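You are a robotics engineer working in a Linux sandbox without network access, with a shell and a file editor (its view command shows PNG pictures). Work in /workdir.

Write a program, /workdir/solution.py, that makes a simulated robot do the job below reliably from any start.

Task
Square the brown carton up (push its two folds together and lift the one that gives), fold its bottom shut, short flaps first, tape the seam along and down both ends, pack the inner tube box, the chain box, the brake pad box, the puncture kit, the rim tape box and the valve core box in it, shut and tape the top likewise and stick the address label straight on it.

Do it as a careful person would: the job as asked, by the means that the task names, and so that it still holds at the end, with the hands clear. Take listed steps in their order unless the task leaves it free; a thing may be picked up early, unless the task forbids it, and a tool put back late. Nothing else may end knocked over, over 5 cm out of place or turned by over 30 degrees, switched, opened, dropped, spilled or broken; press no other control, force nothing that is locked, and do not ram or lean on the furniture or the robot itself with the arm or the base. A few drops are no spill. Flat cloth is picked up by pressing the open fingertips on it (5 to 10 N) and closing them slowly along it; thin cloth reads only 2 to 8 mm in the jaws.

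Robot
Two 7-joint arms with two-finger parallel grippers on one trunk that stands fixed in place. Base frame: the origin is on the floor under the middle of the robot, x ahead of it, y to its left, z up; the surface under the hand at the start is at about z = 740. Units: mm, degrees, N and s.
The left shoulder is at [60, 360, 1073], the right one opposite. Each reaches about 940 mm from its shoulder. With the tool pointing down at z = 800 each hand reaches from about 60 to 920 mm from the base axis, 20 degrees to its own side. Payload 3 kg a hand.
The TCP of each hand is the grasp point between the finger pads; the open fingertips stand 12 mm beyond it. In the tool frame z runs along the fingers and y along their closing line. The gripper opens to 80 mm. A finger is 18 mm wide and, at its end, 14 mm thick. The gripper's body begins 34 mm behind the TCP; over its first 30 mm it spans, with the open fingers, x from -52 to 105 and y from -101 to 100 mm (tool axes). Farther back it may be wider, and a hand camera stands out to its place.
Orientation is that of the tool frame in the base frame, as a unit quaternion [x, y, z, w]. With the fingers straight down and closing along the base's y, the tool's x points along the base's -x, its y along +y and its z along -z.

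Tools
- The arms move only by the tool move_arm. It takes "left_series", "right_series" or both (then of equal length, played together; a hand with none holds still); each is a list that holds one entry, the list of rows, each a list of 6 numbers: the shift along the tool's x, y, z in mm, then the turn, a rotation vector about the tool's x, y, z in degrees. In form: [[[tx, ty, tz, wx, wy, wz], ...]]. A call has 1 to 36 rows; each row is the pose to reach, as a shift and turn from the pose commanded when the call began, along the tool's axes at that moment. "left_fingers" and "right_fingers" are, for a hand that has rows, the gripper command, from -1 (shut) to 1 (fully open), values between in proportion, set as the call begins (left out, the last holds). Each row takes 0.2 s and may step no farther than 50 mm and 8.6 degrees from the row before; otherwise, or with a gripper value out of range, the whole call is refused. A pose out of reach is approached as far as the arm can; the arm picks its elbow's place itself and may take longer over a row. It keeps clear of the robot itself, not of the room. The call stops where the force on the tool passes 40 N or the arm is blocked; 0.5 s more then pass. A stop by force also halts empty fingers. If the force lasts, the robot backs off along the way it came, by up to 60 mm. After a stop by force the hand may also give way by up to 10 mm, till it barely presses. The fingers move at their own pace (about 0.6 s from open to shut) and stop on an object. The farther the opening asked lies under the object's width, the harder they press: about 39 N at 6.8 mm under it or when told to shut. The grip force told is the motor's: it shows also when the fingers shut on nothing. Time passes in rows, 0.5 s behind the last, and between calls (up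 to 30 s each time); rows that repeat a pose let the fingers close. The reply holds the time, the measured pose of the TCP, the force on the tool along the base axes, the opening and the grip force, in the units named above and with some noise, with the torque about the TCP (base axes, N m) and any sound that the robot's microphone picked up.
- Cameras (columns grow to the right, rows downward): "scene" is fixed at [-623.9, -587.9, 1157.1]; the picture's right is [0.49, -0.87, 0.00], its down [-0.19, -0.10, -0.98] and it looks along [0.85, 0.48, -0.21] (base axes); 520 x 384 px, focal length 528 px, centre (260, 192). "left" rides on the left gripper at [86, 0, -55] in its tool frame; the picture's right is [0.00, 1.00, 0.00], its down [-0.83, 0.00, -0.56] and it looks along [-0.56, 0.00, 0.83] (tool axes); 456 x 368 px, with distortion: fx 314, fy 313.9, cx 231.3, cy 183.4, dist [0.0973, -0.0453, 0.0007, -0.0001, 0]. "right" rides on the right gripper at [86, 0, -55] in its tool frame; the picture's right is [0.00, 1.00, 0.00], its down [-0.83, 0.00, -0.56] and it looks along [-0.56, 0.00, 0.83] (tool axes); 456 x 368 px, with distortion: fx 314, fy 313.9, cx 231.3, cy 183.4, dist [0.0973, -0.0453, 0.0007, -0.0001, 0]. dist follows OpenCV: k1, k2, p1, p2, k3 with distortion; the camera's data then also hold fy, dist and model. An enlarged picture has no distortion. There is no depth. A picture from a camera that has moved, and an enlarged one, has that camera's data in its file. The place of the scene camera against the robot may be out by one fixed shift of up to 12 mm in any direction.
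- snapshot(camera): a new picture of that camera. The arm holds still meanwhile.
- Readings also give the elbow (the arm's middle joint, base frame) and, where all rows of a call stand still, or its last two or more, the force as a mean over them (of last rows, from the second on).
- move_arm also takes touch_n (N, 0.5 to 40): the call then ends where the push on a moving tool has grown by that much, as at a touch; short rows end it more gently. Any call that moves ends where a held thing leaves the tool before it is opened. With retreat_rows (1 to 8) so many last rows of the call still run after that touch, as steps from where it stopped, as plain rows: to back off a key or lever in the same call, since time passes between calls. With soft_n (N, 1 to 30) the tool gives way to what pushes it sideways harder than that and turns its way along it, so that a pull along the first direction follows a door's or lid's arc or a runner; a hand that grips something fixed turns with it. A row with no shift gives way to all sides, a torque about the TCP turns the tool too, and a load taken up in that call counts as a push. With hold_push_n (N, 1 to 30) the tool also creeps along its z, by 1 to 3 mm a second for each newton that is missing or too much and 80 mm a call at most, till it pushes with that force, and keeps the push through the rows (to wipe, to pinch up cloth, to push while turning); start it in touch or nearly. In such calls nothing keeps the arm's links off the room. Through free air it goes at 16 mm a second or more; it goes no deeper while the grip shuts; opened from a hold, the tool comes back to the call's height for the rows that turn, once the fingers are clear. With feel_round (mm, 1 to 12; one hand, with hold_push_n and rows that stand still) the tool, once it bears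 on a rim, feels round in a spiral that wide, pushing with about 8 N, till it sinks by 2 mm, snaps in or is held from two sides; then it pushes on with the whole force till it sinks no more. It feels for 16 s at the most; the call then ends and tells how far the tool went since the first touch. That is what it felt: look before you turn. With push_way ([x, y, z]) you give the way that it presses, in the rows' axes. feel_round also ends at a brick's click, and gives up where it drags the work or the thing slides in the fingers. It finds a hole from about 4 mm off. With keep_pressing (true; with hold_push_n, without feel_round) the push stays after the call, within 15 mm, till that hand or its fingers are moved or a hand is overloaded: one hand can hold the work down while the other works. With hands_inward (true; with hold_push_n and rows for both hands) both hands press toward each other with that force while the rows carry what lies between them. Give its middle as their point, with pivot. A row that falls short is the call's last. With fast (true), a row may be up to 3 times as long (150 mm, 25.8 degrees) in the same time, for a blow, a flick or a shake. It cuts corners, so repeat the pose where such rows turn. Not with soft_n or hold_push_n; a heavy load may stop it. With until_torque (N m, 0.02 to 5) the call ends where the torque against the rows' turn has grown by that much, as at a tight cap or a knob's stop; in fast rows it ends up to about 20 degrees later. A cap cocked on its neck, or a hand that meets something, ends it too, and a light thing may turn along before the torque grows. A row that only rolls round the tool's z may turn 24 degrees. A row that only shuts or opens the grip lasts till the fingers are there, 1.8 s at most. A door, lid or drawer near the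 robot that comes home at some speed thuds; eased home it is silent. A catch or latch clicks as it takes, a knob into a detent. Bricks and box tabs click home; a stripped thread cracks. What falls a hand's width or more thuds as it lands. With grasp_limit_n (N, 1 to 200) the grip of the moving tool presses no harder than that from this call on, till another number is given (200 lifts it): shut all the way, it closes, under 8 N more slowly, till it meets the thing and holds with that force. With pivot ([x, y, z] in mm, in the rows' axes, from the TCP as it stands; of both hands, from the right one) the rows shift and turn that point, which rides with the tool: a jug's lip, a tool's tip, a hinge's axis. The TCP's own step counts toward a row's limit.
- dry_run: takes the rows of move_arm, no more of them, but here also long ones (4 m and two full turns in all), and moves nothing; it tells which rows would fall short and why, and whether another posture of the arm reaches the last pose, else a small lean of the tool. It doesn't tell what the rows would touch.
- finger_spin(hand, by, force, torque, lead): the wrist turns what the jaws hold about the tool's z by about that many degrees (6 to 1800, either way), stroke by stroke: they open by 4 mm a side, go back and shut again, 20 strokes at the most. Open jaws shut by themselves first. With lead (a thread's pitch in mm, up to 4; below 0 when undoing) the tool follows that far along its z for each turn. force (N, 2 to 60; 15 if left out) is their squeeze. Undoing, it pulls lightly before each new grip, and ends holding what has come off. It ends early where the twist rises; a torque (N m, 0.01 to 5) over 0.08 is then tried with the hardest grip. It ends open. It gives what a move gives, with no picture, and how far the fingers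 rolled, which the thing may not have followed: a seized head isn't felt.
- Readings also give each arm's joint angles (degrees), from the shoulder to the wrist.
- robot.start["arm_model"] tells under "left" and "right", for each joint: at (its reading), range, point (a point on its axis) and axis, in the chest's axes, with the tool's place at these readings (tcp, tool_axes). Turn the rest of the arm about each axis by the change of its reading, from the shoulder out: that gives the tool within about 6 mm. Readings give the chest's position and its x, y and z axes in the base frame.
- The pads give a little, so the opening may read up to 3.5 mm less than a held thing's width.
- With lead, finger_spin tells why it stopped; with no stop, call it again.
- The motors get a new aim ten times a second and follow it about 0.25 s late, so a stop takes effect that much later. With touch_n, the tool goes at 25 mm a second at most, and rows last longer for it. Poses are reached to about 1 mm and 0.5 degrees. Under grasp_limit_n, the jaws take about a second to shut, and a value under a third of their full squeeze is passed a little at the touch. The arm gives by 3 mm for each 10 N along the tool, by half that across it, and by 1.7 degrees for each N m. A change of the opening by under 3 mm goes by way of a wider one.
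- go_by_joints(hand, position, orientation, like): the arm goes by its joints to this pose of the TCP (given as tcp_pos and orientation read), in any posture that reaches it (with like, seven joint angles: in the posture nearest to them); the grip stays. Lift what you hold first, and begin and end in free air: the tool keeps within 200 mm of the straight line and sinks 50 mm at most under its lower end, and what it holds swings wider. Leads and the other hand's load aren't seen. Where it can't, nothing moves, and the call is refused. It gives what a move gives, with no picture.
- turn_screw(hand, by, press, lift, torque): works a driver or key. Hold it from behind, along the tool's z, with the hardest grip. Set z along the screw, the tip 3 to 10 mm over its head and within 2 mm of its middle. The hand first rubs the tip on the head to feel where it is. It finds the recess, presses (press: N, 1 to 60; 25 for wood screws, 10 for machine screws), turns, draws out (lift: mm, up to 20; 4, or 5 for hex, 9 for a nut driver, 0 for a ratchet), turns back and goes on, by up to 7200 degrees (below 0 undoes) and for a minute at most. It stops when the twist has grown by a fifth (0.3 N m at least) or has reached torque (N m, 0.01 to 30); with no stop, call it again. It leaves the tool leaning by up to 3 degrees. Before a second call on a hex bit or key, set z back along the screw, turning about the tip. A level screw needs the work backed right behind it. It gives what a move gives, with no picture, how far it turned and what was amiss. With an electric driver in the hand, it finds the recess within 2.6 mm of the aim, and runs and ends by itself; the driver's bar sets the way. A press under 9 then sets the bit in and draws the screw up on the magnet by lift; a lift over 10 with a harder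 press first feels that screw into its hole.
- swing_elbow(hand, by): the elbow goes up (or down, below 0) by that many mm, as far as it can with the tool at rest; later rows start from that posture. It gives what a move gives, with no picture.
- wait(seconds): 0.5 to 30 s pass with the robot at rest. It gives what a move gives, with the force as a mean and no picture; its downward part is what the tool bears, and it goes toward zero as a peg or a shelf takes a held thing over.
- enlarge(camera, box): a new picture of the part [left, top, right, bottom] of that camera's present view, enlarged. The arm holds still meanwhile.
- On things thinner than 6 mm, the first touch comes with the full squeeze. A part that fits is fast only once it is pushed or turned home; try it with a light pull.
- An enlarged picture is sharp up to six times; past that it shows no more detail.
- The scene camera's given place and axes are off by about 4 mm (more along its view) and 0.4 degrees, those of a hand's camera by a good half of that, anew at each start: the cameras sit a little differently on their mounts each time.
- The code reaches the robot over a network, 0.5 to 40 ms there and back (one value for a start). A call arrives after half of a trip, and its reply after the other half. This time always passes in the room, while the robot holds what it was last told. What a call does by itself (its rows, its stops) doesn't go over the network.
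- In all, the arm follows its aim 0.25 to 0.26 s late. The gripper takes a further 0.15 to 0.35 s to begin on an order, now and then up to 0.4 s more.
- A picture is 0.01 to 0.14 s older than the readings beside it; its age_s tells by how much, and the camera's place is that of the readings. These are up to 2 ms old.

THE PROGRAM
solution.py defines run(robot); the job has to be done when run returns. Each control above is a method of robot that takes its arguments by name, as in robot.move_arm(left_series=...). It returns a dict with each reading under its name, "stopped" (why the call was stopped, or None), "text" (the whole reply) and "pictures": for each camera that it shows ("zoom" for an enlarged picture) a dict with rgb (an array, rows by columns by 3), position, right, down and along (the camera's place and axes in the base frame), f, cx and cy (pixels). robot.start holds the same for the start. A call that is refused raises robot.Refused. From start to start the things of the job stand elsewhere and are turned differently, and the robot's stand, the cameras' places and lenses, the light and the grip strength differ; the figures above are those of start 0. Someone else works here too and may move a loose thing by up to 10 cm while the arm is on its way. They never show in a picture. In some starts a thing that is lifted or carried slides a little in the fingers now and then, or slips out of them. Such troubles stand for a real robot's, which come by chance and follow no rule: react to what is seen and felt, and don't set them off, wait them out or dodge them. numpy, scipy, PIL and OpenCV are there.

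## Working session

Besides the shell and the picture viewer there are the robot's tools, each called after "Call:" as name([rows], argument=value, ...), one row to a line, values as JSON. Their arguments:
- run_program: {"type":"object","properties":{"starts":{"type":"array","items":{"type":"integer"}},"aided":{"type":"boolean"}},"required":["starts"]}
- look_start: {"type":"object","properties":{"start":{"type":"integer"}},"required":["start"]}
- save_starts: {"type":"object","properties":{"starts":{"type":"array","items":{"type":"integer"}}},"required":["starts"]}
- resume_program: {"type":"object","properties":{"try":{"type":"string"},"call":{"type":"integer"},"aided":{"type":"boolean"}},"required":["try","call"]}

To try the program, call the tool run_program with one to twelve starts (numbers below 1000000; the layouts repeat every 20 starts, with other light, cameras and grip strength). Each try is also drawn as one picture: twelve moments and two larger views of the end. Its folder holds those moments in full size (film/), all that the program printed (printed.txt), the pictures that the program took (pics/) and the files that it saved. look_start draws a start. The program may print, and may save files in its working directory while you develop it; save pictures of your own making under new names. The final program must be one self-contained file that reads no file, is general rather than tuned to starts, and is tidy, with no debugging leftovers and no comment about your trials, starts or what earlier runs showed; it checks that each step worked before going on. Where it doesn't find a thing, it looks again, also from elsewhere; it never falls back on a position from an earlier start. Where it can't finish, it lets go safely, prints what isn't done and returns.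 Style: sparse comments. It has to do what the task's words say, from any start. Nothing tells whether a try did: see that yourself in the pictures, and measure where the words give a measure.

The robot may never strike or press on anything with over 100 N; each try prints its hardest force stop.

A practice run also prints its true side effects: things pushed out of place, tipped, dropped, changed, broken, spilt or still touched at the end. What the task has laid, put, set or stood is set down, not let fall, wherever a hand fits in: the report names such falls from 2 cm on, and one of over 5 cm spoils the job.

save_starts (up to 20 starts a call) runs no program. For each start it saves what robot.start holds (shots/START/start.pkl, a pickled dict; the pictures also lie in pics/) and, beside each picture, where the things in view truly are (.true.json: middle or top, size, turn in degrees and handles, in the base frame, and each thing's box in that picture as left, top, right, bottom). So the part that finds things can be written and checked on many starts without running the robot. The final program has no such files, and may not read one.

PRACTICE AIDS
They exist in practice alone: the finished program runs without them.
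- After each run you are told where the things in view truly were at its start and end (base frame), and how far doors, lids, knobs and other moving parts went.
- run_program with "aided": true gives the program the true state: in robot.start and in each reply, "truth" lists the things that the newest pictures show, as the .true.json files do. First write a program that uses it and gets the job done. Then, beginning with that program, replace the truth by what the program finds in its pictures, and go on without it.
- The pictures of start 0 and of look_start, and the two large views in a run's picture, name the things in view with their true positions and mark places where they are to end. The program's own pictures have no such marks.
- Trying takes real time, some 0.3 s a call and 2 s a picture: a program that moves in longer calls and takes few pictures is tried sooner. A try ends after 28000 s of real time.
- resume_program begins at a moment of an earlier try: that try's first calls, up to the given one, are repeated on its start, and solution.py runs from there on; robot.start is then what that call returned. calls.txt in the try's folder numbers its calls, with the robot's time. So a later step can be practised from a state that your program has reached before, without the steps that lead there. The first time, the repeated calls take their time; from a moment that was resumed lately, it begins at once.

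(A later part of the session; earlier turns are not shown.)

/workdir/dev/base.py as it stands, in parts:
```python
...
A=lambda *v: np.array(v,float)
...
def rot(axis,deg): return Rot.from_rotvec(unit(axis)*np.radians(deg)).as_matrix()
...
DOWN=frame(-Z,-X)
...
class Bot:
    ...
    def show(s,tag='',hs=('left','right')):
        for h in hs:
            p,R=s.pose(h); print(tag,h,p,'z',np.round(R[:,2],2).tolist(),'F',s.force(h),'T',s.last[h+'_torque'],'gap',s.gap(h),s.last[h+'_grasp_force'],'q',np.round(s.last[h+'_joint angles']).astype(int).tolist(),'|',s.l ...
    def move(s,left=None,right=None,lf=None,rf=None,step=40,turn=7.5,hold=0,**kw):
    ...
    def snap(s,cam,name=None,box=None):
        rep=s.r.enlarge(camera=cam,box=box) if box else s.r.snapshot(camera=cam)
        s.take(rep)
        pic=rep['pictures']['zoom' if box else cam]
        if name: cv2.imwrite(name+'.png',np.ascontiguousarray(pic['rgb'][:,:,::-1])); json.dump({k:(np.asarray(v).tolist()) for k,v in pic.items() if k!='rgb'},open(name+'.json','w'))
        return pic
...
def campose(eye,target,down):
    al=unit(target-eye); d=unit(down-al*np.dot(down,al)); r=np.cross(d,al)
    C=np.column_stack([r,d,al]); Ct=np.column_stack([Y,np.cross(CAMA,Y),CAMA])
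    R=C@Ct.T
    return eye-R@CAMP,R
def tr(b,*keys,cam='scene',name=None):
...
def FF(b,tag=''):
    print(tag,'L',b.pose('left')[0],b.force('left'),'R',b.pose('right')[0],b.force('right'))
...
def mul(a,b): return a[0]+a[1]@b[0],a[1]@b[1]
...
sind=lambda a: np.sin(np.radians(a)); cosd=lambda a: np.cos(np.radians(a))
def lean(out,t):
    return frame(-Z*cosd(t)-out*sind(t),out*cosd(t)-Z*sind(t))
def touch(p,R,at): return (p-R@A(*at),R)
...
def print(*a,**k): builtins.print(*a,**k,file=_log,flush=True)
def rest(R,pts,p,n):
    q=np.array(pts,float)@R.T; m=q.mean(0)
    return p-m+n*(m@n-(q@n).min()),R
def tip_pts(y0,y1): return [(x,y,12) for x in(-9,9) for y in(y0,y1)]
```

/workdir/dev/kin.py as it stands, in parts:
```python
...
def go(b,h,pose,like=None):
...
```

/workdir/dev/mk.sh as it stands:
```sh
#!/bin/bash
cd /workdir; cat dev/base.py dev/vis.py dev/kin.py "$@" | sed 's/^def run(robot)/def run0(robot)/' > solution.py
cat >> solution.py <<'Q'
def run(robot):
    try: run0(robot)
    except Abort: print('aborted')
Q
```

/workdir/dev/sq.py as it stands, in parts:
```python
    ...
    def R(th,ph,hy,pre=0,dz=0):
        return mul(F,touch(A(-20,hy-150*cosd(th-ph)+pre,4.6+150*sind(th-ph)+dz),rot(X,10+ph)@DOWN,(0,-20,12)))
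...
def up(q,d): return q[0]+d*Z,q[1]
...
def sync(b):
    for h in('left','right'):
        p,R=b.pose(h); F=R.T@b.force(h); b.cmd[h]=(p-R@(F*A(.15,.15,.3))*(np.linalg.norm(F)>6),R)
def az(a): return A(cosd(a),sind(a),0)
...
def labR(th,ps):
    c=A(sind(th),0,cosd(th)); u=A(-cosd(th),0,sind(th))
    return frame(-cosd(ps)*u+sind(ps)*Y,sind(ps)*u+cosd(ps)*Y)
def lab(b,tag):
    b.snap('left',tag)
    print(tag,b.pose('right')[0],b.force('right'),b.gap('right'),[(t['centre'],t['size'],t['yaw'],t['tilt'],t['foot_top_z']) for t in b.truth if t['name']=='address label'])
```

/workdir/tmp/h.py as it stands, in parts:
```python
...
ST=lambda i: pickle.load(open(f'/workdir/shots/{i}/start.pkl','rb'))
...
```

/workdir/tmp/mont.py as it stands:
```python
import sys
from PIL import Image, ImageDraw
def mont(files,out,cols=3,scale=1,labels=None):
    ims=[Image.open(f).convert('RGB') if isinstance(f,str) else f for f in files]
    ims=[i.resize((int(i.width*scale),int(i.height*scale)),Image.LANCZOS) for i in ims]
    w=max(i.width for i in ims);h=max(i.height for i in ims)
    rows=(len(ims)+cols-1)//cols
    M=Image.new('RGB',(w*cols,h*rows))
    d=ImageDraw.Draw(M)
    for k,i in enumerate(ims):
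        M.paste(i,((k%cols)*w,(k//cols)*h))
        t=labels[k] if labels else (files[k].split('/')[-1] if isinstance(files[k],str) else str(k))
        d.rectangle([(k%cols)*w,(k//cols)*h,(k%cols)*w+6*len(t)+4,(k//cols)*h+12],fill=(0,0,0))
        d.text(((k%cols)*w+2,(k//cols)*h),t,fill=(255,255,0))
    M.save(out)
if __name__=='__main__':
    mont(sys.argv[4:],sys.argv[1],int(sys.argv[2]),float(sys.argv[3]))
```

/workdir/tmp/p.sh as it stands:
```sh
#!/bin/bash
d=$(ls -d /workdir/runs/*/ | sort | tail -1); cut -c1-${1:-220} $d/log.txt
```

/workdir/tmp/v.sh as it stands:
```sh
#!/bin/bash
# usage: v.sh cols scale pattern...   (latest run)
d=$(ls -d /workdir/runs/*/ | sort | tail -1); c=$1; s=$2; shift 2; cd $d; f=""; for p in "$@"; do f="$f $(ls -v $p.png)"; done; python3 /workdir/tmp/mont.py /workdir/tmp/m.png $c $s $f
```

View /workdir/tmp/m.png

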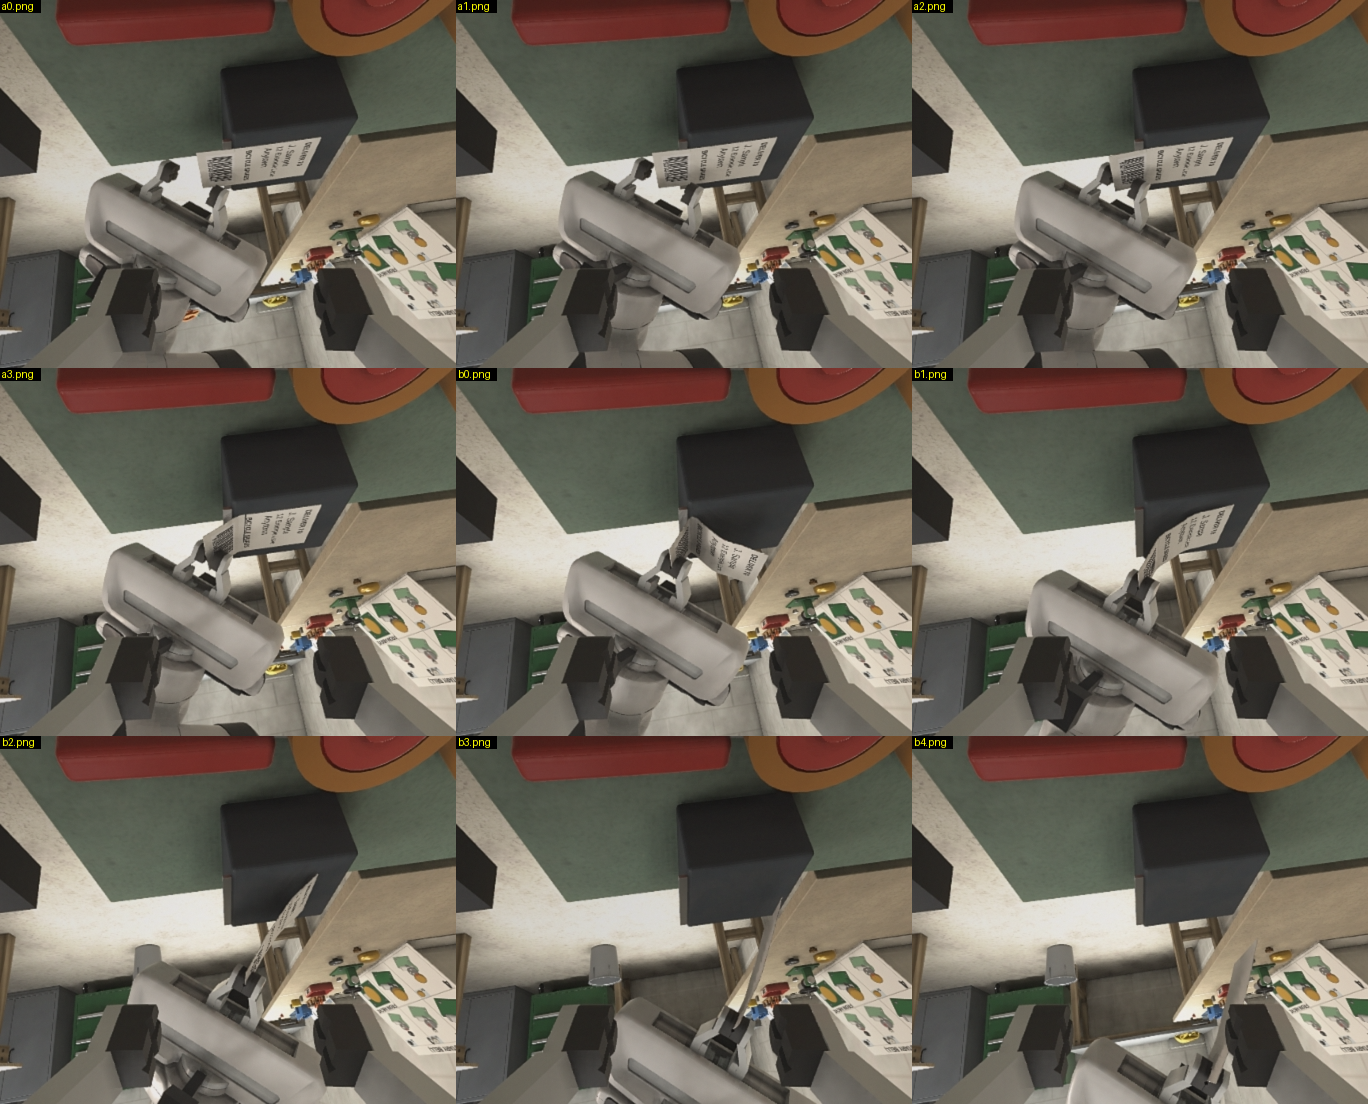

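```bash
cd /workdir; cat > dev/e1.py <<'E'
def run(robot):
    b=Bot(robot); sync(b)
    L=(A(366,-410,815),np.eye(3)); R=labR(52,45)
    P=lambda x,z: mul(L,touch(A(x,0,z),R,(0,0,12)))
    b.move(right=(A(400,-420,1000),DOWN),rf=44)
    b.move(left=campose(A(380,-130,960),A(400,-410,830),-Y))
    go(b,'right',(P(14,3)[0]+A(-15,-20,90),R),like=[-34,8,2,161,80,56,-31])
    b.move(right=[P(-8,23),P(-4,3),P(14,3)],step=15); b.move(rf=24,hold=2); lab(b,'a0')
    for i,(x,z,g) in enumerate(((17,9,14),(20,15,7),(22,19,0))):
        b.move(right=P(x,z),rf=g,hold=2); lab(b,'a%d'%(i+1))
    b.move(right=[P(28,43),P(40,73),P(60,113),P(60,220)],step=10); lab(b,'a4')
    D=(A(417.5,47,740),rot(Z,47))
    Q=lambda x,z,th: mul(D,touch(A(x+52,-36,104.5+z),labR(th,45),(0,0,12)))
    b.move(left=mul(D,campose(A(0,230,240),A(0,-30,120),-Y)))
    b.move(right=[Q(-51,170,52),Q(-51,100,52)],step=25); b.show(); lab(b,'b0')
    for i,q in enumerate(((-51,87,52),(-75,68,54),(-88,44,58),(-93,24,62))):
        b.move(right=Q(*q),step=5,hold=1); lab(b,'b%d'%(i+1))
    HP=lambda dz: mul(D,rest(lean(Y,50),tip_pts(-19,19),A(25,-25,104.5+dz),Z))
    b.move(left=[mul(D,(A(25,80,170),lean(Y,50))),HP(15)],lf=10); b.move(left=HP(-4),step=5,hold=1); b.show(); tr(b,name='c0')
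    b.move(rf=26,hold=2); tr(b,name='c1'); FF(b)
    b.move(right=mul((D[1]@A(-20,-60,2),np.eye(3)),Q(-93,24,62)),step=4); FF(b); tr(b,'label',name='c2')
    b.move(right=up(b.cmd['right'],150),left=[HP(20),mul(D,campose(A(0,150,240),A(0,-30,105),-Y))]); lab(b,'c3')
E
dev/mk.sh dev/sq.py dev/e1.py
```

```text
(no output)
```

Call:
resume_program(try="045_start2", call=420, aided=true)

```text
start 2: the program ran to its end; ended at 650 s after 12 calls; force stops 1, the hardest at 40 N; side effects: address label is still touched; picture: runs/048_start2/film.png
truly, at the start (base frame, mm): brown carton middle [423.0, 100.0, 742.0], turned -90.0 degrees; inner tube box middle [420.0, 412.0, 761.0], turned 117.0 degrees; brown carton inside top [378.0, 100.0, 818.0], turned -90.0 degrees; chain box middle [314.0, 415.0, 754.0], turned 84.0 degrees; brake pad box middle [600.0, 31.0, 755.0], turned -131.0 degrees; puncture kit middle [638.0, 167.0, 751.0], turned -103.0 degrees; rim tape box middle [671.0, 353.0, 752.0], turned 77.0 degrees; valve core box middle [512.0, 381.0, 752.0], turned -127.0 degrees; address label middle [423.0, -410.0, 815.0], turned -90.0 degrees; brown carton back top flap middle [512.0, -50.0, 751.0], turned to 0.0 degrees (shut 90.0, open 0.0); brown carton back wall middle [423.0, -50.0, 751.0], turned to 178.0 degrees (shut 90.0, open 0.0); brown carton back bottom flap middle [334.0, -50.0, 751.0], turned to 0.0 degrees (shut 90.0, open 0.0); brown carton front top flap middle [512.0, 100.0, 742.0], turned to 0.0 degrees (shut 90.0, open 0.0); red tape gun middle [452.0, -254.0, 769.0], turned 0.0 degrees; brown carton left top flap middle [508.0, 135.0, 748.0], turned to 0.0 degrees (shut 90.0, open 0.0); brown carton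 left wall middle [423.0, 135.0, 748.0], turned to 2.0 degrees (shut 90.0, open 0.0)
truly, at the end (base frame, mm): address label middle [435.0, -410.0, 830.0], turned -90.0 degrees; label feeder middle [449.0, -410.0, 777.0], turned -90.0 degrees; red tape gun middle [453.0, -256.0, 769.0], turned -2.0 degrees; brown carton front top flap middle [448.0, 21.0, 843.0], turned to 90.2 degrees (shut 90.0, open 0.0); brown carton back top flap middle [387.0, 69.0, 843.0], turned to 90.3 degrees (shut 90.0, open 0.0); brown carton left top flap middle [469.0, 97.0, 839.0], turned to 90.0 degrees (shut 90.0, open 0.0); brown carton back wall middle [359.0, 95.0, 792.0], turned to 92.6 degrees (shut 90.0, open 0.0); brown carton left wall middle [494.0, 126.0, 792.0], turned to 87.4 degrees (shut 90.0, open 0.0)
truly, parts that move: brown carton back top flap turns from 90 (shut) to 0 (open) degrees: 0 at the start, 0 to 90.3 on the way, 90.3 at the end; brown carton back wall turns from 90 (shut) to 0 (open) degrees: 178 at the start, 92.6 to 178 on the way, 92.6 at the end; brown carton back bottom flap turns from 90 (shut) to 0 (open) degrees: 0 at the start, 0 to 0 on the way, 0 at the end; brown carton front top flap turns from 90 (shut) to 0 (open) degrees: 0 at the start, 0 to 90.2 on the way, 90.2 at the end; brown carton left top flap turns from 90 (shut) to 0 (open) degrees: 0 at the start, 0 to 90 on the way, 90 at the end; brown carton left wall turns from 90 (shut) to 0 (open) degrees: 2 at the start, 2 to 87.4 on the way, 87.4 at the end
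```

```bash
cd /workdir; tmp/p.sh | cut -c1-200 ; tmp/v.sh 4 0.85 'a[23]' 'b?' 'c?'
```

```text
a0 [ 373.6 -418.5  825.3] [ 0.2 -0.2 -0.4] 24.1 [([423.0, -410.0, 815.0], [76.0, 114.0, 0.0], -90.0, 0, [815.0, 816.0])]
a1 [ 377.1 -418.6  831. ] [ 0.  -0.8  0.5] 14.0 [([429.0, -410.0, 820.0], [76.0, 114.0, 0.0], -90.0, 5, [815.0, 826.0])]
a2 [ 380.3 -418.3  836.6] [-0.6  0.8  0. ] 7.7 [([432.0, -410.0, 825.0], [76.0, 114.0, 0.0], -90.0, 0, [815.0, 835.0])]
STOP stopped in row 3 (right hand): the force on the tool passed its limit at 40 N (the reading
 left [ 377.9 -231.   956.3] z [0.13, -0.51, -0.85] F [ 0.4  0.  -0.3] T [-0.01, 0.02, -0.01] gap 50.5 0.1 q [-72, -30, 132, 115, 70, 26, -82] | stopped in row 3 (right hand): the force on the tool pa
 right [ 385.7 -418.4  844.7] z [0.44, 0.71, -0.55] F [0.6 0.  0.1] T [-0.03, -0.03, -0.03] gap 0.3 39.7 q [-32, 5, -1, 161, 80, 58, -32] | stopped in row 3 (right hand): the force on the tool passed 
    btf=90.3 bw=92.6 ftf=90.2 ltf=90 lw=87.4
abortedls: cannot access 'b?.png': No such file or directory
ls: cannot access 'c?.png': No such file or directory
```

View /workdir/tmp/m.png

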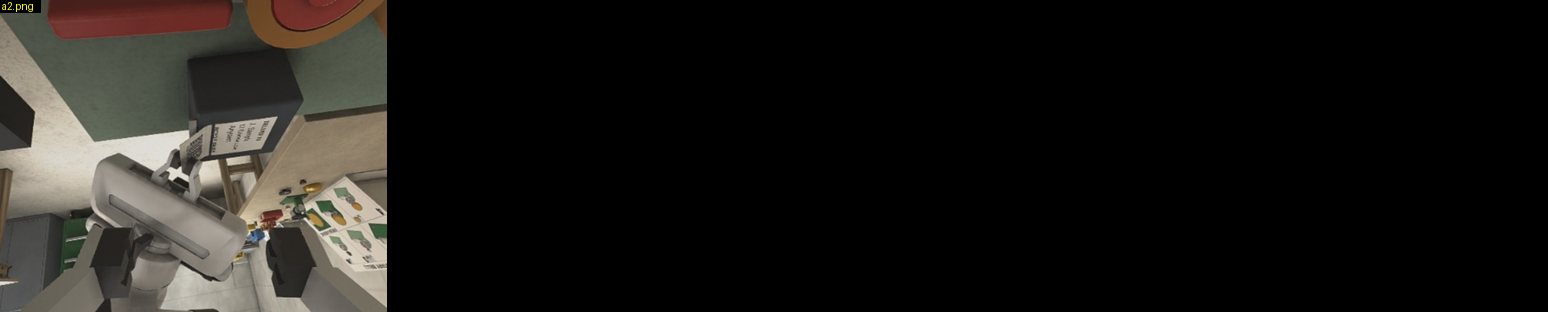

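```bash
cd /workdir; python3 - <<'E'
s=open('dev/e1.py').read()
s=s.replace("((17,9,14),(20,15,7),(22,19,0))","((16,9,14),(19,17,8),(27,28,7),(29,31,0))")
open('dev/e1.py','w').write(s)
E
dev/mk.sh dev/sq.py dev/e1.py
```

```text
(no output)
```

Call:
resume_program(try="045_start2", call=420, aided=true)

```text
start 2: the program ran to its end; ended at 684 s after 36 calls; force stops 0; side effects: none; picture: runs/049_start2/film.png
truly, at the start (base frame, mm): brown carton middle [423.0, 100.0, 742.0], turned -90.0 degrees; inner tube box middle [420.0, 412.0, 761.0], turned 117.0 degrees; brown carton inside top [378.0, 100.0, 818.0], turned -90.0 degrees; chain box middle [314.0, 415.0, 754.0], turned 84.0 degrees; brake pad box middle [600.0, 31.0, 755.0], turned -131.0 degrees; puncture kit middle [638.0, 167.0, 751.0], turned -103.0 degrees; rim tape box middle [671.0, 353.0, 752.0], turned 77.0 degrees; valve core box middle [512.0, 381.0, 752.0], turned -127.0 degrees; address label middle [423.0, -410.0, 815.0], turned -90.0 degrees; brown carton back top flap middle [512.0, -50.0, 751.0], turned to 0.0 degrees (shut 90.0, open 0.0); brown carton back wall middle [423.0, -50.0, 751.0], turned to 178.0 degrees (shut 90.0, open 0.0); brown carton back bottom flap middle [334.0, -50.0, 751.0], turned to 0.0 degrees (shut 90.0, open 0.0); brown carton front top flap middle [512.0, 100.0, 742.0], turned to 0.0 degrees (shut 90.0, open 0.0); red tape gun middle [452.0, -254.0, 769.0], turned 0.0 degrees; brown carton left top flap middle [508.0, 135.0, 748.0], turned to 0.0 degrees (shut 90.0, open 0.0); brown carton left wall middle [423.0, 135.0, 748.0], turned to 2.0 degrees (shut 90.0, open 0.0)
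truly, at the end (base frame, mm): brown carton middle [475.0, -8.0, 792.0], turned -133.0 degrees; address label middle [443.0, 20.0, 846.0], turned -43.0 degrees; brown carton back top flap middle [387.0, 66.0, 843.0], turned to 90.2 degrees (shut 90.0, open 0.0); brown carton front top flap middle [447.0, 18.0, 843.0], turned to 90.3 degrees (shut 90.0, open 0.0); brown carton left top flap middle [469.0, 95.0, 839.0], turned to 90.0 degrees (shut 90.0, open 0.0); brown carton right top flap middle [365.0, -10.0, 839.0], turned to 90.0 degrees (shut 90.0, open 0.0); brown carton back wall middle [359.0, 92.0, 792.0], turned to 92.6 degrees (shut 90.0, open 0.0); brown carton left wall middle [494.0, 124.0, 792.0], turned to 87.4 degrees (shut 90.0, open 0.0); brown carton right wall middle [340.0, -39.0, 792.0], turned to 87.4 degrees (shut 90.0, open 0.0); red tape gun middle [453.0, -256.0, 769.0], turned -2.0 degrees; leaflet middle [791.0, 25.0, 873.0], turned -91.0 degrees; label feeder middle [449.0, -410.0, 777.0], turned -90.0 degrees
truly, parts that move: brown carton back top flap turns from 90 (shut) to 0 (open) degrees: 0 at the start, 0 to 90.3 on the way, 90.2 at the end; brown carton back wall turns from 90 (shut) to 0 (open) degrees: 178 at the start, 92.6 to 178 on the way, 92.6 at the end; brown carton back bottom flap turns from 90 (shut) to 0 (open) degrees: 0 at the start, 0 to 0 on the way, 0 at the end; brown carton front top flap turns from 90 (shut) to 0 (open) degrees: 0 at the start, 0 to 90.3 on the way, 90.3 at the end; brown carton left top flap turns from 90 (shut) to 0 (open) degrees: 0 at the start, 0 to 90 on the way, 90 at the end; brown carton left wall turns from 90 (shut) to 0 (open) degrees: 2 at the start, 2 to 87.4 on the way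, 87.4 at the end; brown carton right top flap turns from 90 (shut) to 0 (open) degrees: 90 at the start, 89.9 to 90 on the way, 90 at the end; brown carton right wall turns from 90 (shut) to 0 (open) degrees: 87.4 at the start, 87.4 to 87.4 on the way, 87.4 at the end
```

```bash
cd /workdir; tmp/p.sh | cut -c1-200 ; tmp/v.sh 4 0.85 'a[34]' 'b?' 'c?'
```

```text
a0 [ 374.3 -418.4  825.5] [0.9 0.3 0.7] 23.8 [([423.0, -410.0, 816.0], [76.0, 114.0, 0.0], -90.0, 0, [815.0, 817.0])]
a1 [ 375.4 -419.   830.9] [ 1.1 -1.   0.8] 13.6 [([427.0, -411.0, 821.0], [76.0, 114.0, 0.0], -90.0, 7, [815.0, 827.0])]
a2 [ 379.1 -418.1  838.8] [-0.9  0.1 -0.4] 7.9 [([430.0, -411.0, 826.0], [76.0, 114.0, 0.0], -90.0, 0, [815.0, 837.0])]
a3 [ 387.3 -418.2  850.2] [-0.7 -0.5 -0.4] 7.9 [([435.0, -411.0, 831.0], [76.0, 114.0, 0.0], -90.0, 0, [815.0, 847.0])]
a4 [ 390.2 -418.7  853.7] [-0.5  0.2  0.5] 0.4 [([442.0, -410.0, 833.0], [76.0, 114.0, 0.0], -90.0, 7, [815.0, 850.0])]
a4 [ 419.4 -418.4 1041.5] [ 0.2  0.9 -0.6] 0.6 [([452.0, -410.0, 990.0], [76.0, 114.0, 0.0], -90.0, 60, [941.0, 1038.0])]
 left [324.1 135.7 976.9] z [0.37, -0.35, -0.86] F [-0.1  0.   0.4] T [-0.02, 0.01, 0.01] gap 50.5 0.1 q [-1, -57, 60, 174, 86, 39, -58] | None
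 right [446.4  15.1 951. ] z [-0.22, 0.8, -0.56] F [-0.8 -0.5  0.7] T [0.02, 0.01, -0.02] gap 0.6 38.7 q [0, 10, 33, 134, 76, 49, -1] | None
b0 [446.4  15.1 951. ] [-0.8 -0.5  0.7] 0.6 [([462.0, 44.0, 899.0], [76.0, 114.0, 0.0], -43.0, 61, [850.0, 948.0])]
b1 [446.3  13.7 937.1] [-0.4  0.   0.2] 0.6 [([467.0, 47.0, 889.0], [76.0, 114.0, 0.0], -43.0, 52, [844.0, 934.0])]
b2 [430.8  -5.  919.1] [-1.5 -0.3  0.2] 0.6 [([456.0, 34.0, 880.0], [76.0, 114.0, 0.0], -43.0, 38, [844.0, 916.0])]
b3 [422.4 -12.4 895.4] [-0.4  1.7 -0.9] 0.6 [([450.0, 29.0, 868.0], [76.0, 114.0, 0.0], -43.0, 19, [844.0, 892.0])]
b4 [420.6 -15.8 882.2] [-2.9  0.3 16.6] 0.6 [([449.0, 26.0, 862.0], [76.0, 114.0, 0.0], -43.0, 1, [845.0, 879.0])]
 left [445.4  55.  859.6] z [0.56, -0.52, -0.64] F [ 1.5 -1.2 16.7] T [-0.08, -0.09, -0.02] gap 10.7 0.1 q [-53, -56, 106, 149, 151, 44, -105] | None
 right [420.9 -15.8 881.3] z [-0.28, 0.73, -0.62] F [-1.5  1.8 12.7] T [0.12, -0.34, -0.04] gap 0.6 39.1 q [1, 16, 31, 138, 71, 46, 1] | None
    C[475.0, -8.0, 792.0] y-133.0 t90 btf=90.2 bw=92.6 ftf=90.2 ltf=89.9 lw=87.4 rtf=89.9 rw=87.4
    C[475.0, -8.0, 792.0] y-133.0 t90 btf=90.2 bw=92.6 ftf=90.3 ltf=89.9 lw=87.4 rtf=89.9 rw=87.4
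 L [445.4  55.2 859.7] [-0.3 -0.1 15.8] R [421.1 -15.4 881.8] [0.  0.7 0.1]
 L [445.4  55.2 859.6] [ 0.1 -0.2 16.6] R [449.6 -71.3 878.8] [-0.4  1.   0.1]
    C[475.0, -8.0, 792.0] y-133.0 t90 address label[443.0, 20.0, 846.0] y-43.0 t0 btf=90.2 bw=92.6 ftf=90.3 label feeder[449.0, -410.0, 777.0] y-90.0 t0 ltf=90 lw=87.4 rtf=90 rw=87.4
c3 [ 450.6  -73.1 1027.6] [-0.2  0.2  0.1] 26.5 [([443.0, 20.0, 846.0], [76.0, 114.0, 0.0], -43.0, 0, [844.0, 847.0])]
```

View /workdir/tmp/m.png

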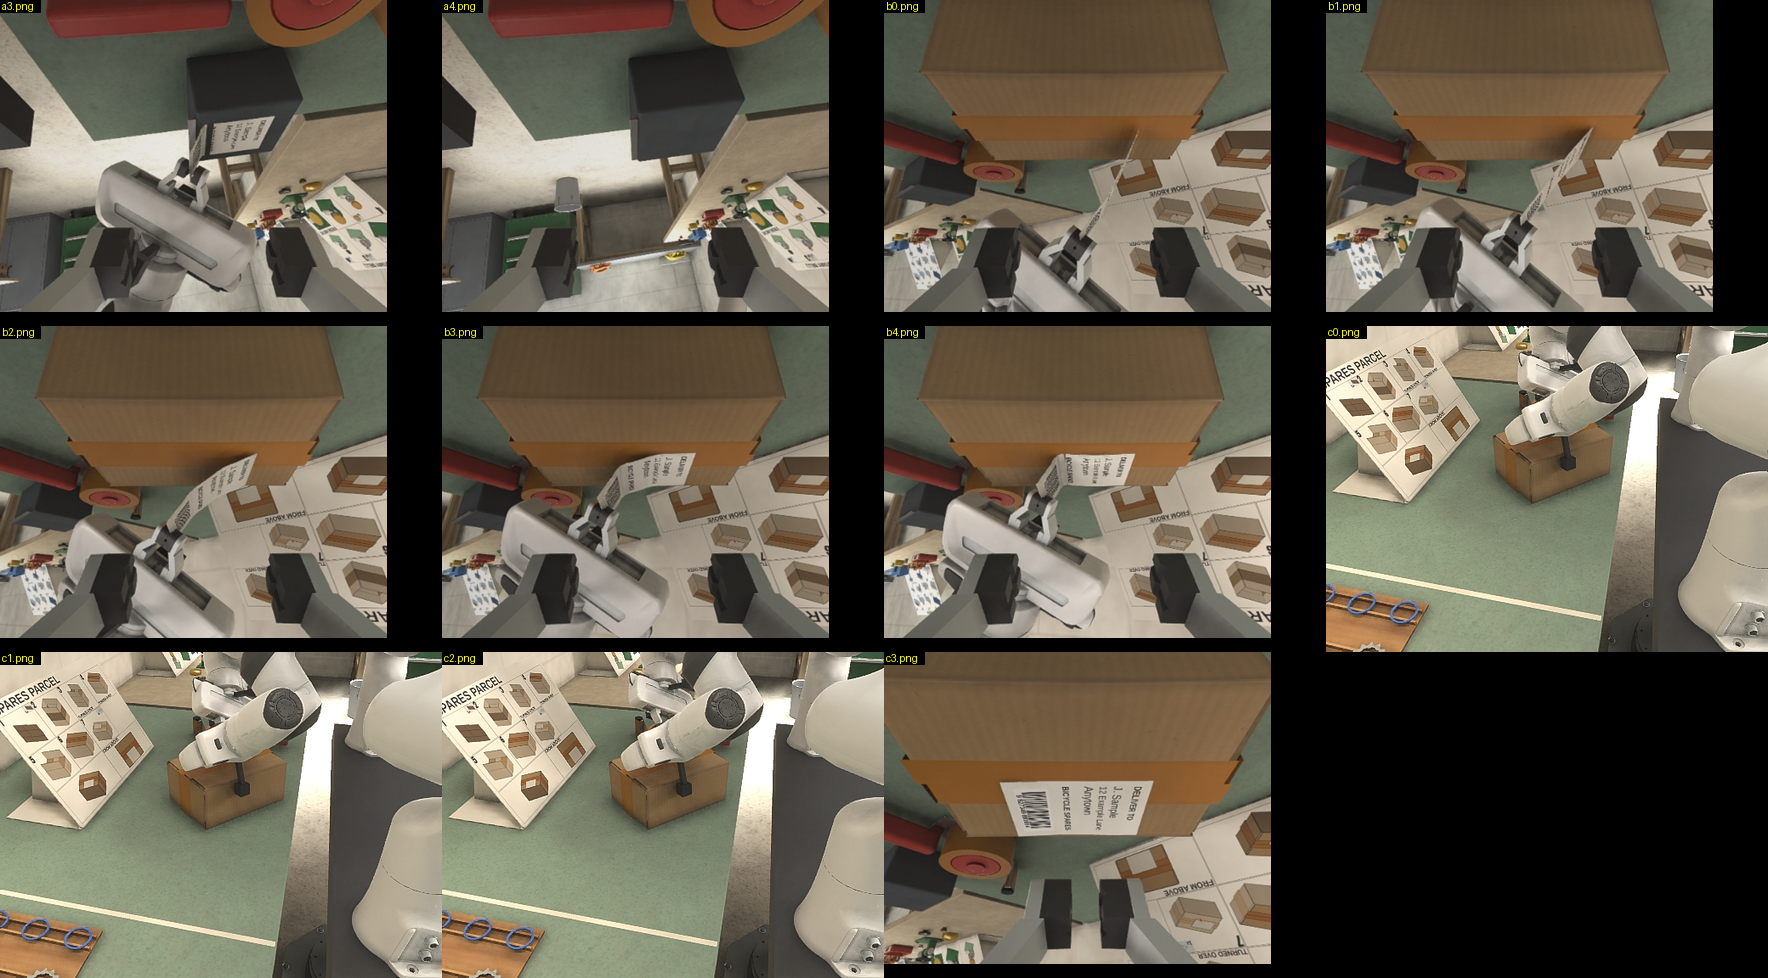

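```bash
cd /workdir; ls shots/3 shots/3/pics; python3 tmp/mont.py tmp/m.png 5 0.72 $(for i in $(seq 0 19); do ls shots/$i/pics/*scene.png; done)
```

```text
shots/3:
pics
start.pkl

shots/3/pics:
000_left.json
000_left.png
000_left.true.json
000_right.json
000_right.png
000_right.true.json
000_scene.json
000_scene.png
000_scene.true.json
```

View /workdir/tmp/m.png

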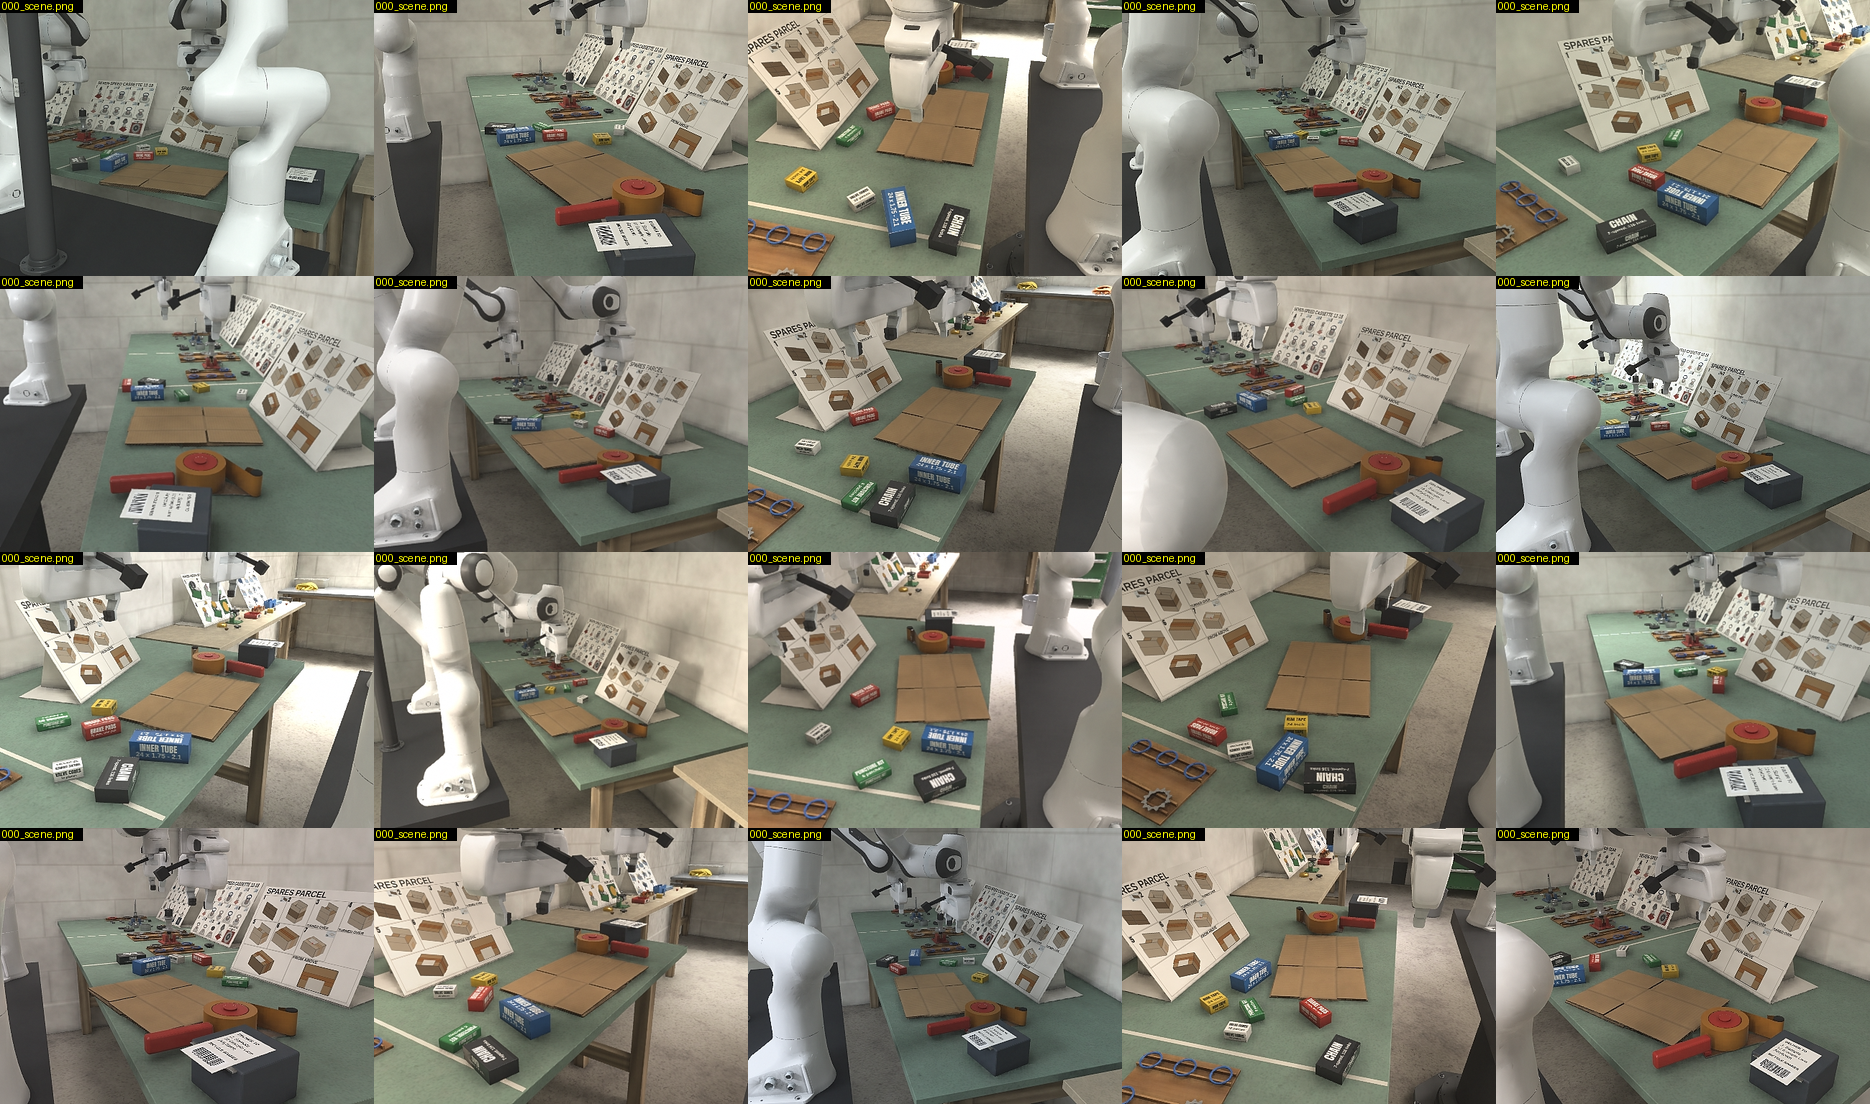

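```bash
cd /workdir; python3 - <<'E'
exec(open('tmp/h.py').read())
for i in range(20):
    s=ST(i); print(i,*[(np.round(s[h+'_tcp_pos']).astype(int).tolist(),np.round(s[h+'_orientation'],2).tolist()) for h in('left','right')],s['chest position'])
E
cat > dev/e1.py <<'E'
def run(robot):
    b=Bot(robot); T={}; b.lax=1
    def shot(h,n):
        b.snap(h,n)
        for t in b.truth: T.setdefault(t['name'],t)
        json.dump(b.truth,open(n+'.true','w'))
    def view(x,y,h,tilt=14,yaw=0,z=740):
        d=az(yaw); t=A(x,y,z); return campose(t+h*(Z-d*sind(tilt)/cosd(tilt)),t,d)
    try:
        b.move(left=up(b.cmd['left'],60),right=up(b.cmd['right'],60),lf=80,rf=80)
        b.move(left=view(560,330,480),right=view(560,-230,480)); shot('left','oL'); shot('right','oR')
        b.move(right=view(560,0,480)); shot('right','oM')
        t=T['brown carton']; F=(A(*t['centre'][:2],740),rot(Z,t['yaw']+90)); yw=t['yaw']+90
        f=lambda x,y: mul(F,(A(x,y,0),X))[0][:2]
        b.move(right=view(*f(20,-75),380,yaw=yw),left=view(*f(40,300),420,yaw=yw)); shot('right','flat'); shot('left','g0')
        b.move(right=view(*f(30,-440),420,yaw=yw),left=view(*f(220,180),420,yaw=yw)); shot('right','tools'); shot('left','g1')
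        g=T['red tape gun']['centre']; l=T['address label']['centre']
        N=[n for n in T if n.endswith('box') or n.endswith('kit')]
        for k,n in enumerate(N):
            c=T[n]['centre']; R=[view(g[0]+15,g[1],320,z=790,yaw=yw),view(l[0],l[1],230,z=815,yaw=yw)]
            b.move(left=view(c[0],c[1],240,20,yaw=yw),right=R[min(k,1)]); shot('left',n[:4].strip())
            if k<2: shot('right',('gun','label')[k])
    finally: json.dump(T,open('all.json','w'))
E
dev/mk.sh dev/sq.py dev/e1.py
```

```text
0 ([365, 479, 1021], [0.0, 1.0, 0.0, 0.0]) ([570, 22, 1071], [0.0, 1.0, 0.0, 0.0]) [-0.2, 0.1, 1072.8]
1 ([575, 247, 1082], [0.0, 1.0, 0.0, 0.0]) ([587, -154, 1081], [0.0, 1.0, 0.0, 0.0]) [0.0, -0.2, 1073.0]
2 ([376, 351, 995], [0.0, 1.0, 0.0, 0.0]) ([483, -47, 1009], [0.0, 1.0, 0.0, 0.0]) [0.2, -0.2, 1072.9]
3 ([391, 546, 1015], [0.0, 1.0, 0.0, 0.0]) ([565, -15, 1084], [0.0, 1.0, 0.0, 0.0]) [-0.0, -0.0, 1073.1]
4 ([364, 443, 1048], [0.0, 1.0, -0.0, -0.0]) ([483, 43, 1030], [0.0, 1.0, 0.0, 0.0]) [-0.0, 0.0, 1073.1]
5 ([482, 358, 1025], [0.0, 1.0, 0.0, 0.0]) ([581, -25, 1033], [0.0, 1.0, 0.0, 0.0]) [0.0, 0.1, 1073.0]
6 ([456, 334, 1011], [0.0, 1.0, 0.0, 0.0]) ([660, -132, 1021], [0.0, 1.0, 0.0, 0.0]) [-0.2, -0.2, 1073.0]
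7 ([467, 364, 1081], [0.0, 1.0, 0.0, 0.0]) ([528, -77, 996], [0.0, 1.0, 0.0, 0.0]) [0.1, 0.1, 1073.1]
8 ([469, 514, 983], [0.0, 1.0, 0.0, 0.0]) ([408, 44, 1068], [0.0, 1.0, 0.0, 0.0]) [0.1, 0.1, 1073.0]
9 ([472, 320, 1041], [0.0, 1.0, 0.0, 0.0]) ([479, -78, 1003], [0.0, 1.0, 0.0, 0.0]) [-0.1, 0.1, 1073.1]
10 ([521, 378, 1021], [0.0, 1.0, 0.0, 0.0]) ([482, -53, 1018], [0.0, 1.0, 0.0, 0.0]) [-0.0, -0.1, 1073.2]
11 ([389, 340, 1079], [0.0, 1.0, 0.0, 0.0]) ([481, -65, 1046], [0.0, 1.0, 0.0, 0.0]) [-0.2, 0.0, 1073.1]
12 ([581, 345, 1057], [0.0, 1.0, 0.0, 0.0]) ([669, -156, 1029], [0.0, 1.0, 0.0, 0.0]) [-0.1, -0.1, 1073.2]
13 ([328, 415, 1075], [0.0, 1.0, 0.0, 0.0]) ([552, -34, 1067], [0.0, 1.0, 0.0, 0.0]) [-0.1, -0.2, 1073.0]
14 ([635, 266, 1013], [0.0, 1.0, 0.0, 0.0]) ([624, -198, 1026], [0.0, 1.0, 0.0, 0.0]) [0.2, 0.2, 1073.0]
15 ([561, 349, 999], [0.0, 1.0, 0.0, 0.0]) ([526, -86, 989], [0.0, 1.0, 0.0, 0.0]) [-0.0, 0.1, 1073.1]
16 ([489, 324, 1006], [0.0, 1.0, 0.0, 0.0]) ([512, -89, 1039], [0.0, 1.0, 0.0, 0.0]) [-0.1, -0.0, 1072.9]
17 ([429, 361, 997], [0.0, 1.0, 0.0, 0.0]) ([544, -10, 1005], [0.0, 1.0, 0.0, 0.0]) [-0.1, 0.2, 1073.0]
18 ([391, 404, 1037], [0.0, 1.0, 0.0, 0.0]) ([577, 32, 1028], [0.0, 1.0, 0.0, 0.0]) [-0.0, -0.1, 1072.9]
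19 ([533, 320, 1069], [0.0, 1.0, 0.0, 0.0]) ([524, -202, 1021], [0.0, 1.0, 0.0, 0.0]) [0.1, -0.2, 1073.2]
```

Call:
run_program(starts=[0], aided=true)

```text
start 0: the program ran to its end; ended at 24 s after 26 calls; force stops 0; side effects: none; picture: runs/050_start0/film.png
truly, at the start (base frame, mm): brown carton middle [389.0, 147.0, 742.0], turned -82.0 degrees; inner tube box middle [421.0, 313.0, 761.0], turned 8.0 degrees; brown carton inside top [345.0, 141.0, 818.0], turned -82.0 degrees; chain box middle [358.0, 434.0, 754.0], turned 53.0 degrees; brake pad box middle [566.0, 285.0, 755.0], turned 120.0 degrees; puncture kit middle [524.0, 440.0, 751.0], turned -152.0 degrees; rim tape box middle [671.0, 271.0, 752.0], turned 128.0 degrees; valve core box middle [679.0, 371.0, 752.0], turned 153.0 degrees; address label middle [441.0, -360.0, 815.0], turned -85.0 degrees; brown carton back top flap middle [499.0, 12.0, 751.0], turned to 0.0 degrees (shut 90.0, open 0.0); brown carton back wall middle [411.0, -1.0, 751.0], turned to 178.0 degrees (shut 90.0, open 0.0); sprocket spacer middle [603.0, 555.0, 755.0], turned -90.0 degrees; brown carton front top flap middle [477.0, 160.0, 742.0], turned to 0.0 degrees (shut 90.0, open 0.0); red tape gun middle [495.0, -196.0, 769.0], turned -3.0 degrees; brown carton left top flap middle [468.0, 195.0, 748.0], turned to 0.0 degrees (shut 90.0, open 0.0); twelve-tooth sprocket middle [613.0, 640.0, 756.0], turned -90.0 degrees
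truly, at the end (base frame, mm): inner tube box middle [421.0, 313.0, 761.0], turned 8.0 degrees; brown carton inside top [345.0, 141.0, 818.0], turned -82.0 degrees; chain box middle [358.0, 434.0, 754.0], turned 53.0 degrees; brake pad box middle [566.0, 285.0, 755.0], turned 120.0 degrees; puncture kit middle [524.0, 440.0, 751.0], turned -152.0 degrees; rim tape box middle [671.0, 271.0, 752.0], turned 128.0 degrees; valve core box middle [679.0, 371.0, 752.0], turned 153.0 degrees; address label middle [441.0, -360.0, 815.0], turned -85.0 degrees; label feeder middle [467.0, -358.0, 777.0], turned -85.0 degrees; sprocket spacer middle [678.0, 555.0, 755.0], turned -90.0 degrees; sprocket spacer middle [603.0, 555.0, 755.0], turned -90.0 degrees; sprocket spacer middle [753.0, 555.0, 755.0], turned -90.0 degrees; red tape gun middle [495.0, -196.0, 769.0], turned -3.0 degrees; spacer rest middle [678.0, 598.0, 747.0], turned -90.0 degrees; leaflet middle [885.0, 174.0, 873.0], turned -104.0 degrees; brown carton left top flap middle [468.0, 195.0, 748.0], turned to 0.0 degrees (shut 90.0, open 0.0)
truly, parts that move: brown carton back top flap turns from 90 (shut) to 0 (open) degrees: 0 at the start, 0 to 0 on the way, 0 at the end; brown carton back wall turns from 90 (shut) to 0 (open) degrees: 178 at the start, 178 to 178 on the way, 178 at the end; brown carton front top flap turns from 90 (shut) to 0 (open) degrees: 0 at the start, 0 to 0 on the way, 0 at the end; brown carton left top flap turns from 90 (shut) to 0 (open) degrees: 0 at the start, 0 to 0 on the way, 0 at the end; brown carton left wall turns from 90 (shut) to 0 (open) degrees: 2 at the start, 2 to 2 on the way, 2 at the end; brown carton right top flap turns from 90 (shut) to 0 (open) degrees: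 -0 at the start, -0 to -0 on the way, -0 at the end; brown carton right wall turns from 90 (shut) to 0 (open) degrees: 2 at the start, 2 to 2 on the way, 2 at the end; brown carton back bottom flap turns from 90 (shut) to 0 (open) degrees: 0 at the start, 0 to 0 on the way, 0 at the end
```

```bash
cd /workdir; tmp/p.sh | cut -c1-200 ; tmp/v.sh 5 0.8 oL oM oR flat g0 g1 tools gun label inne chai brak punc rim valv
```

```text
(no output)
```

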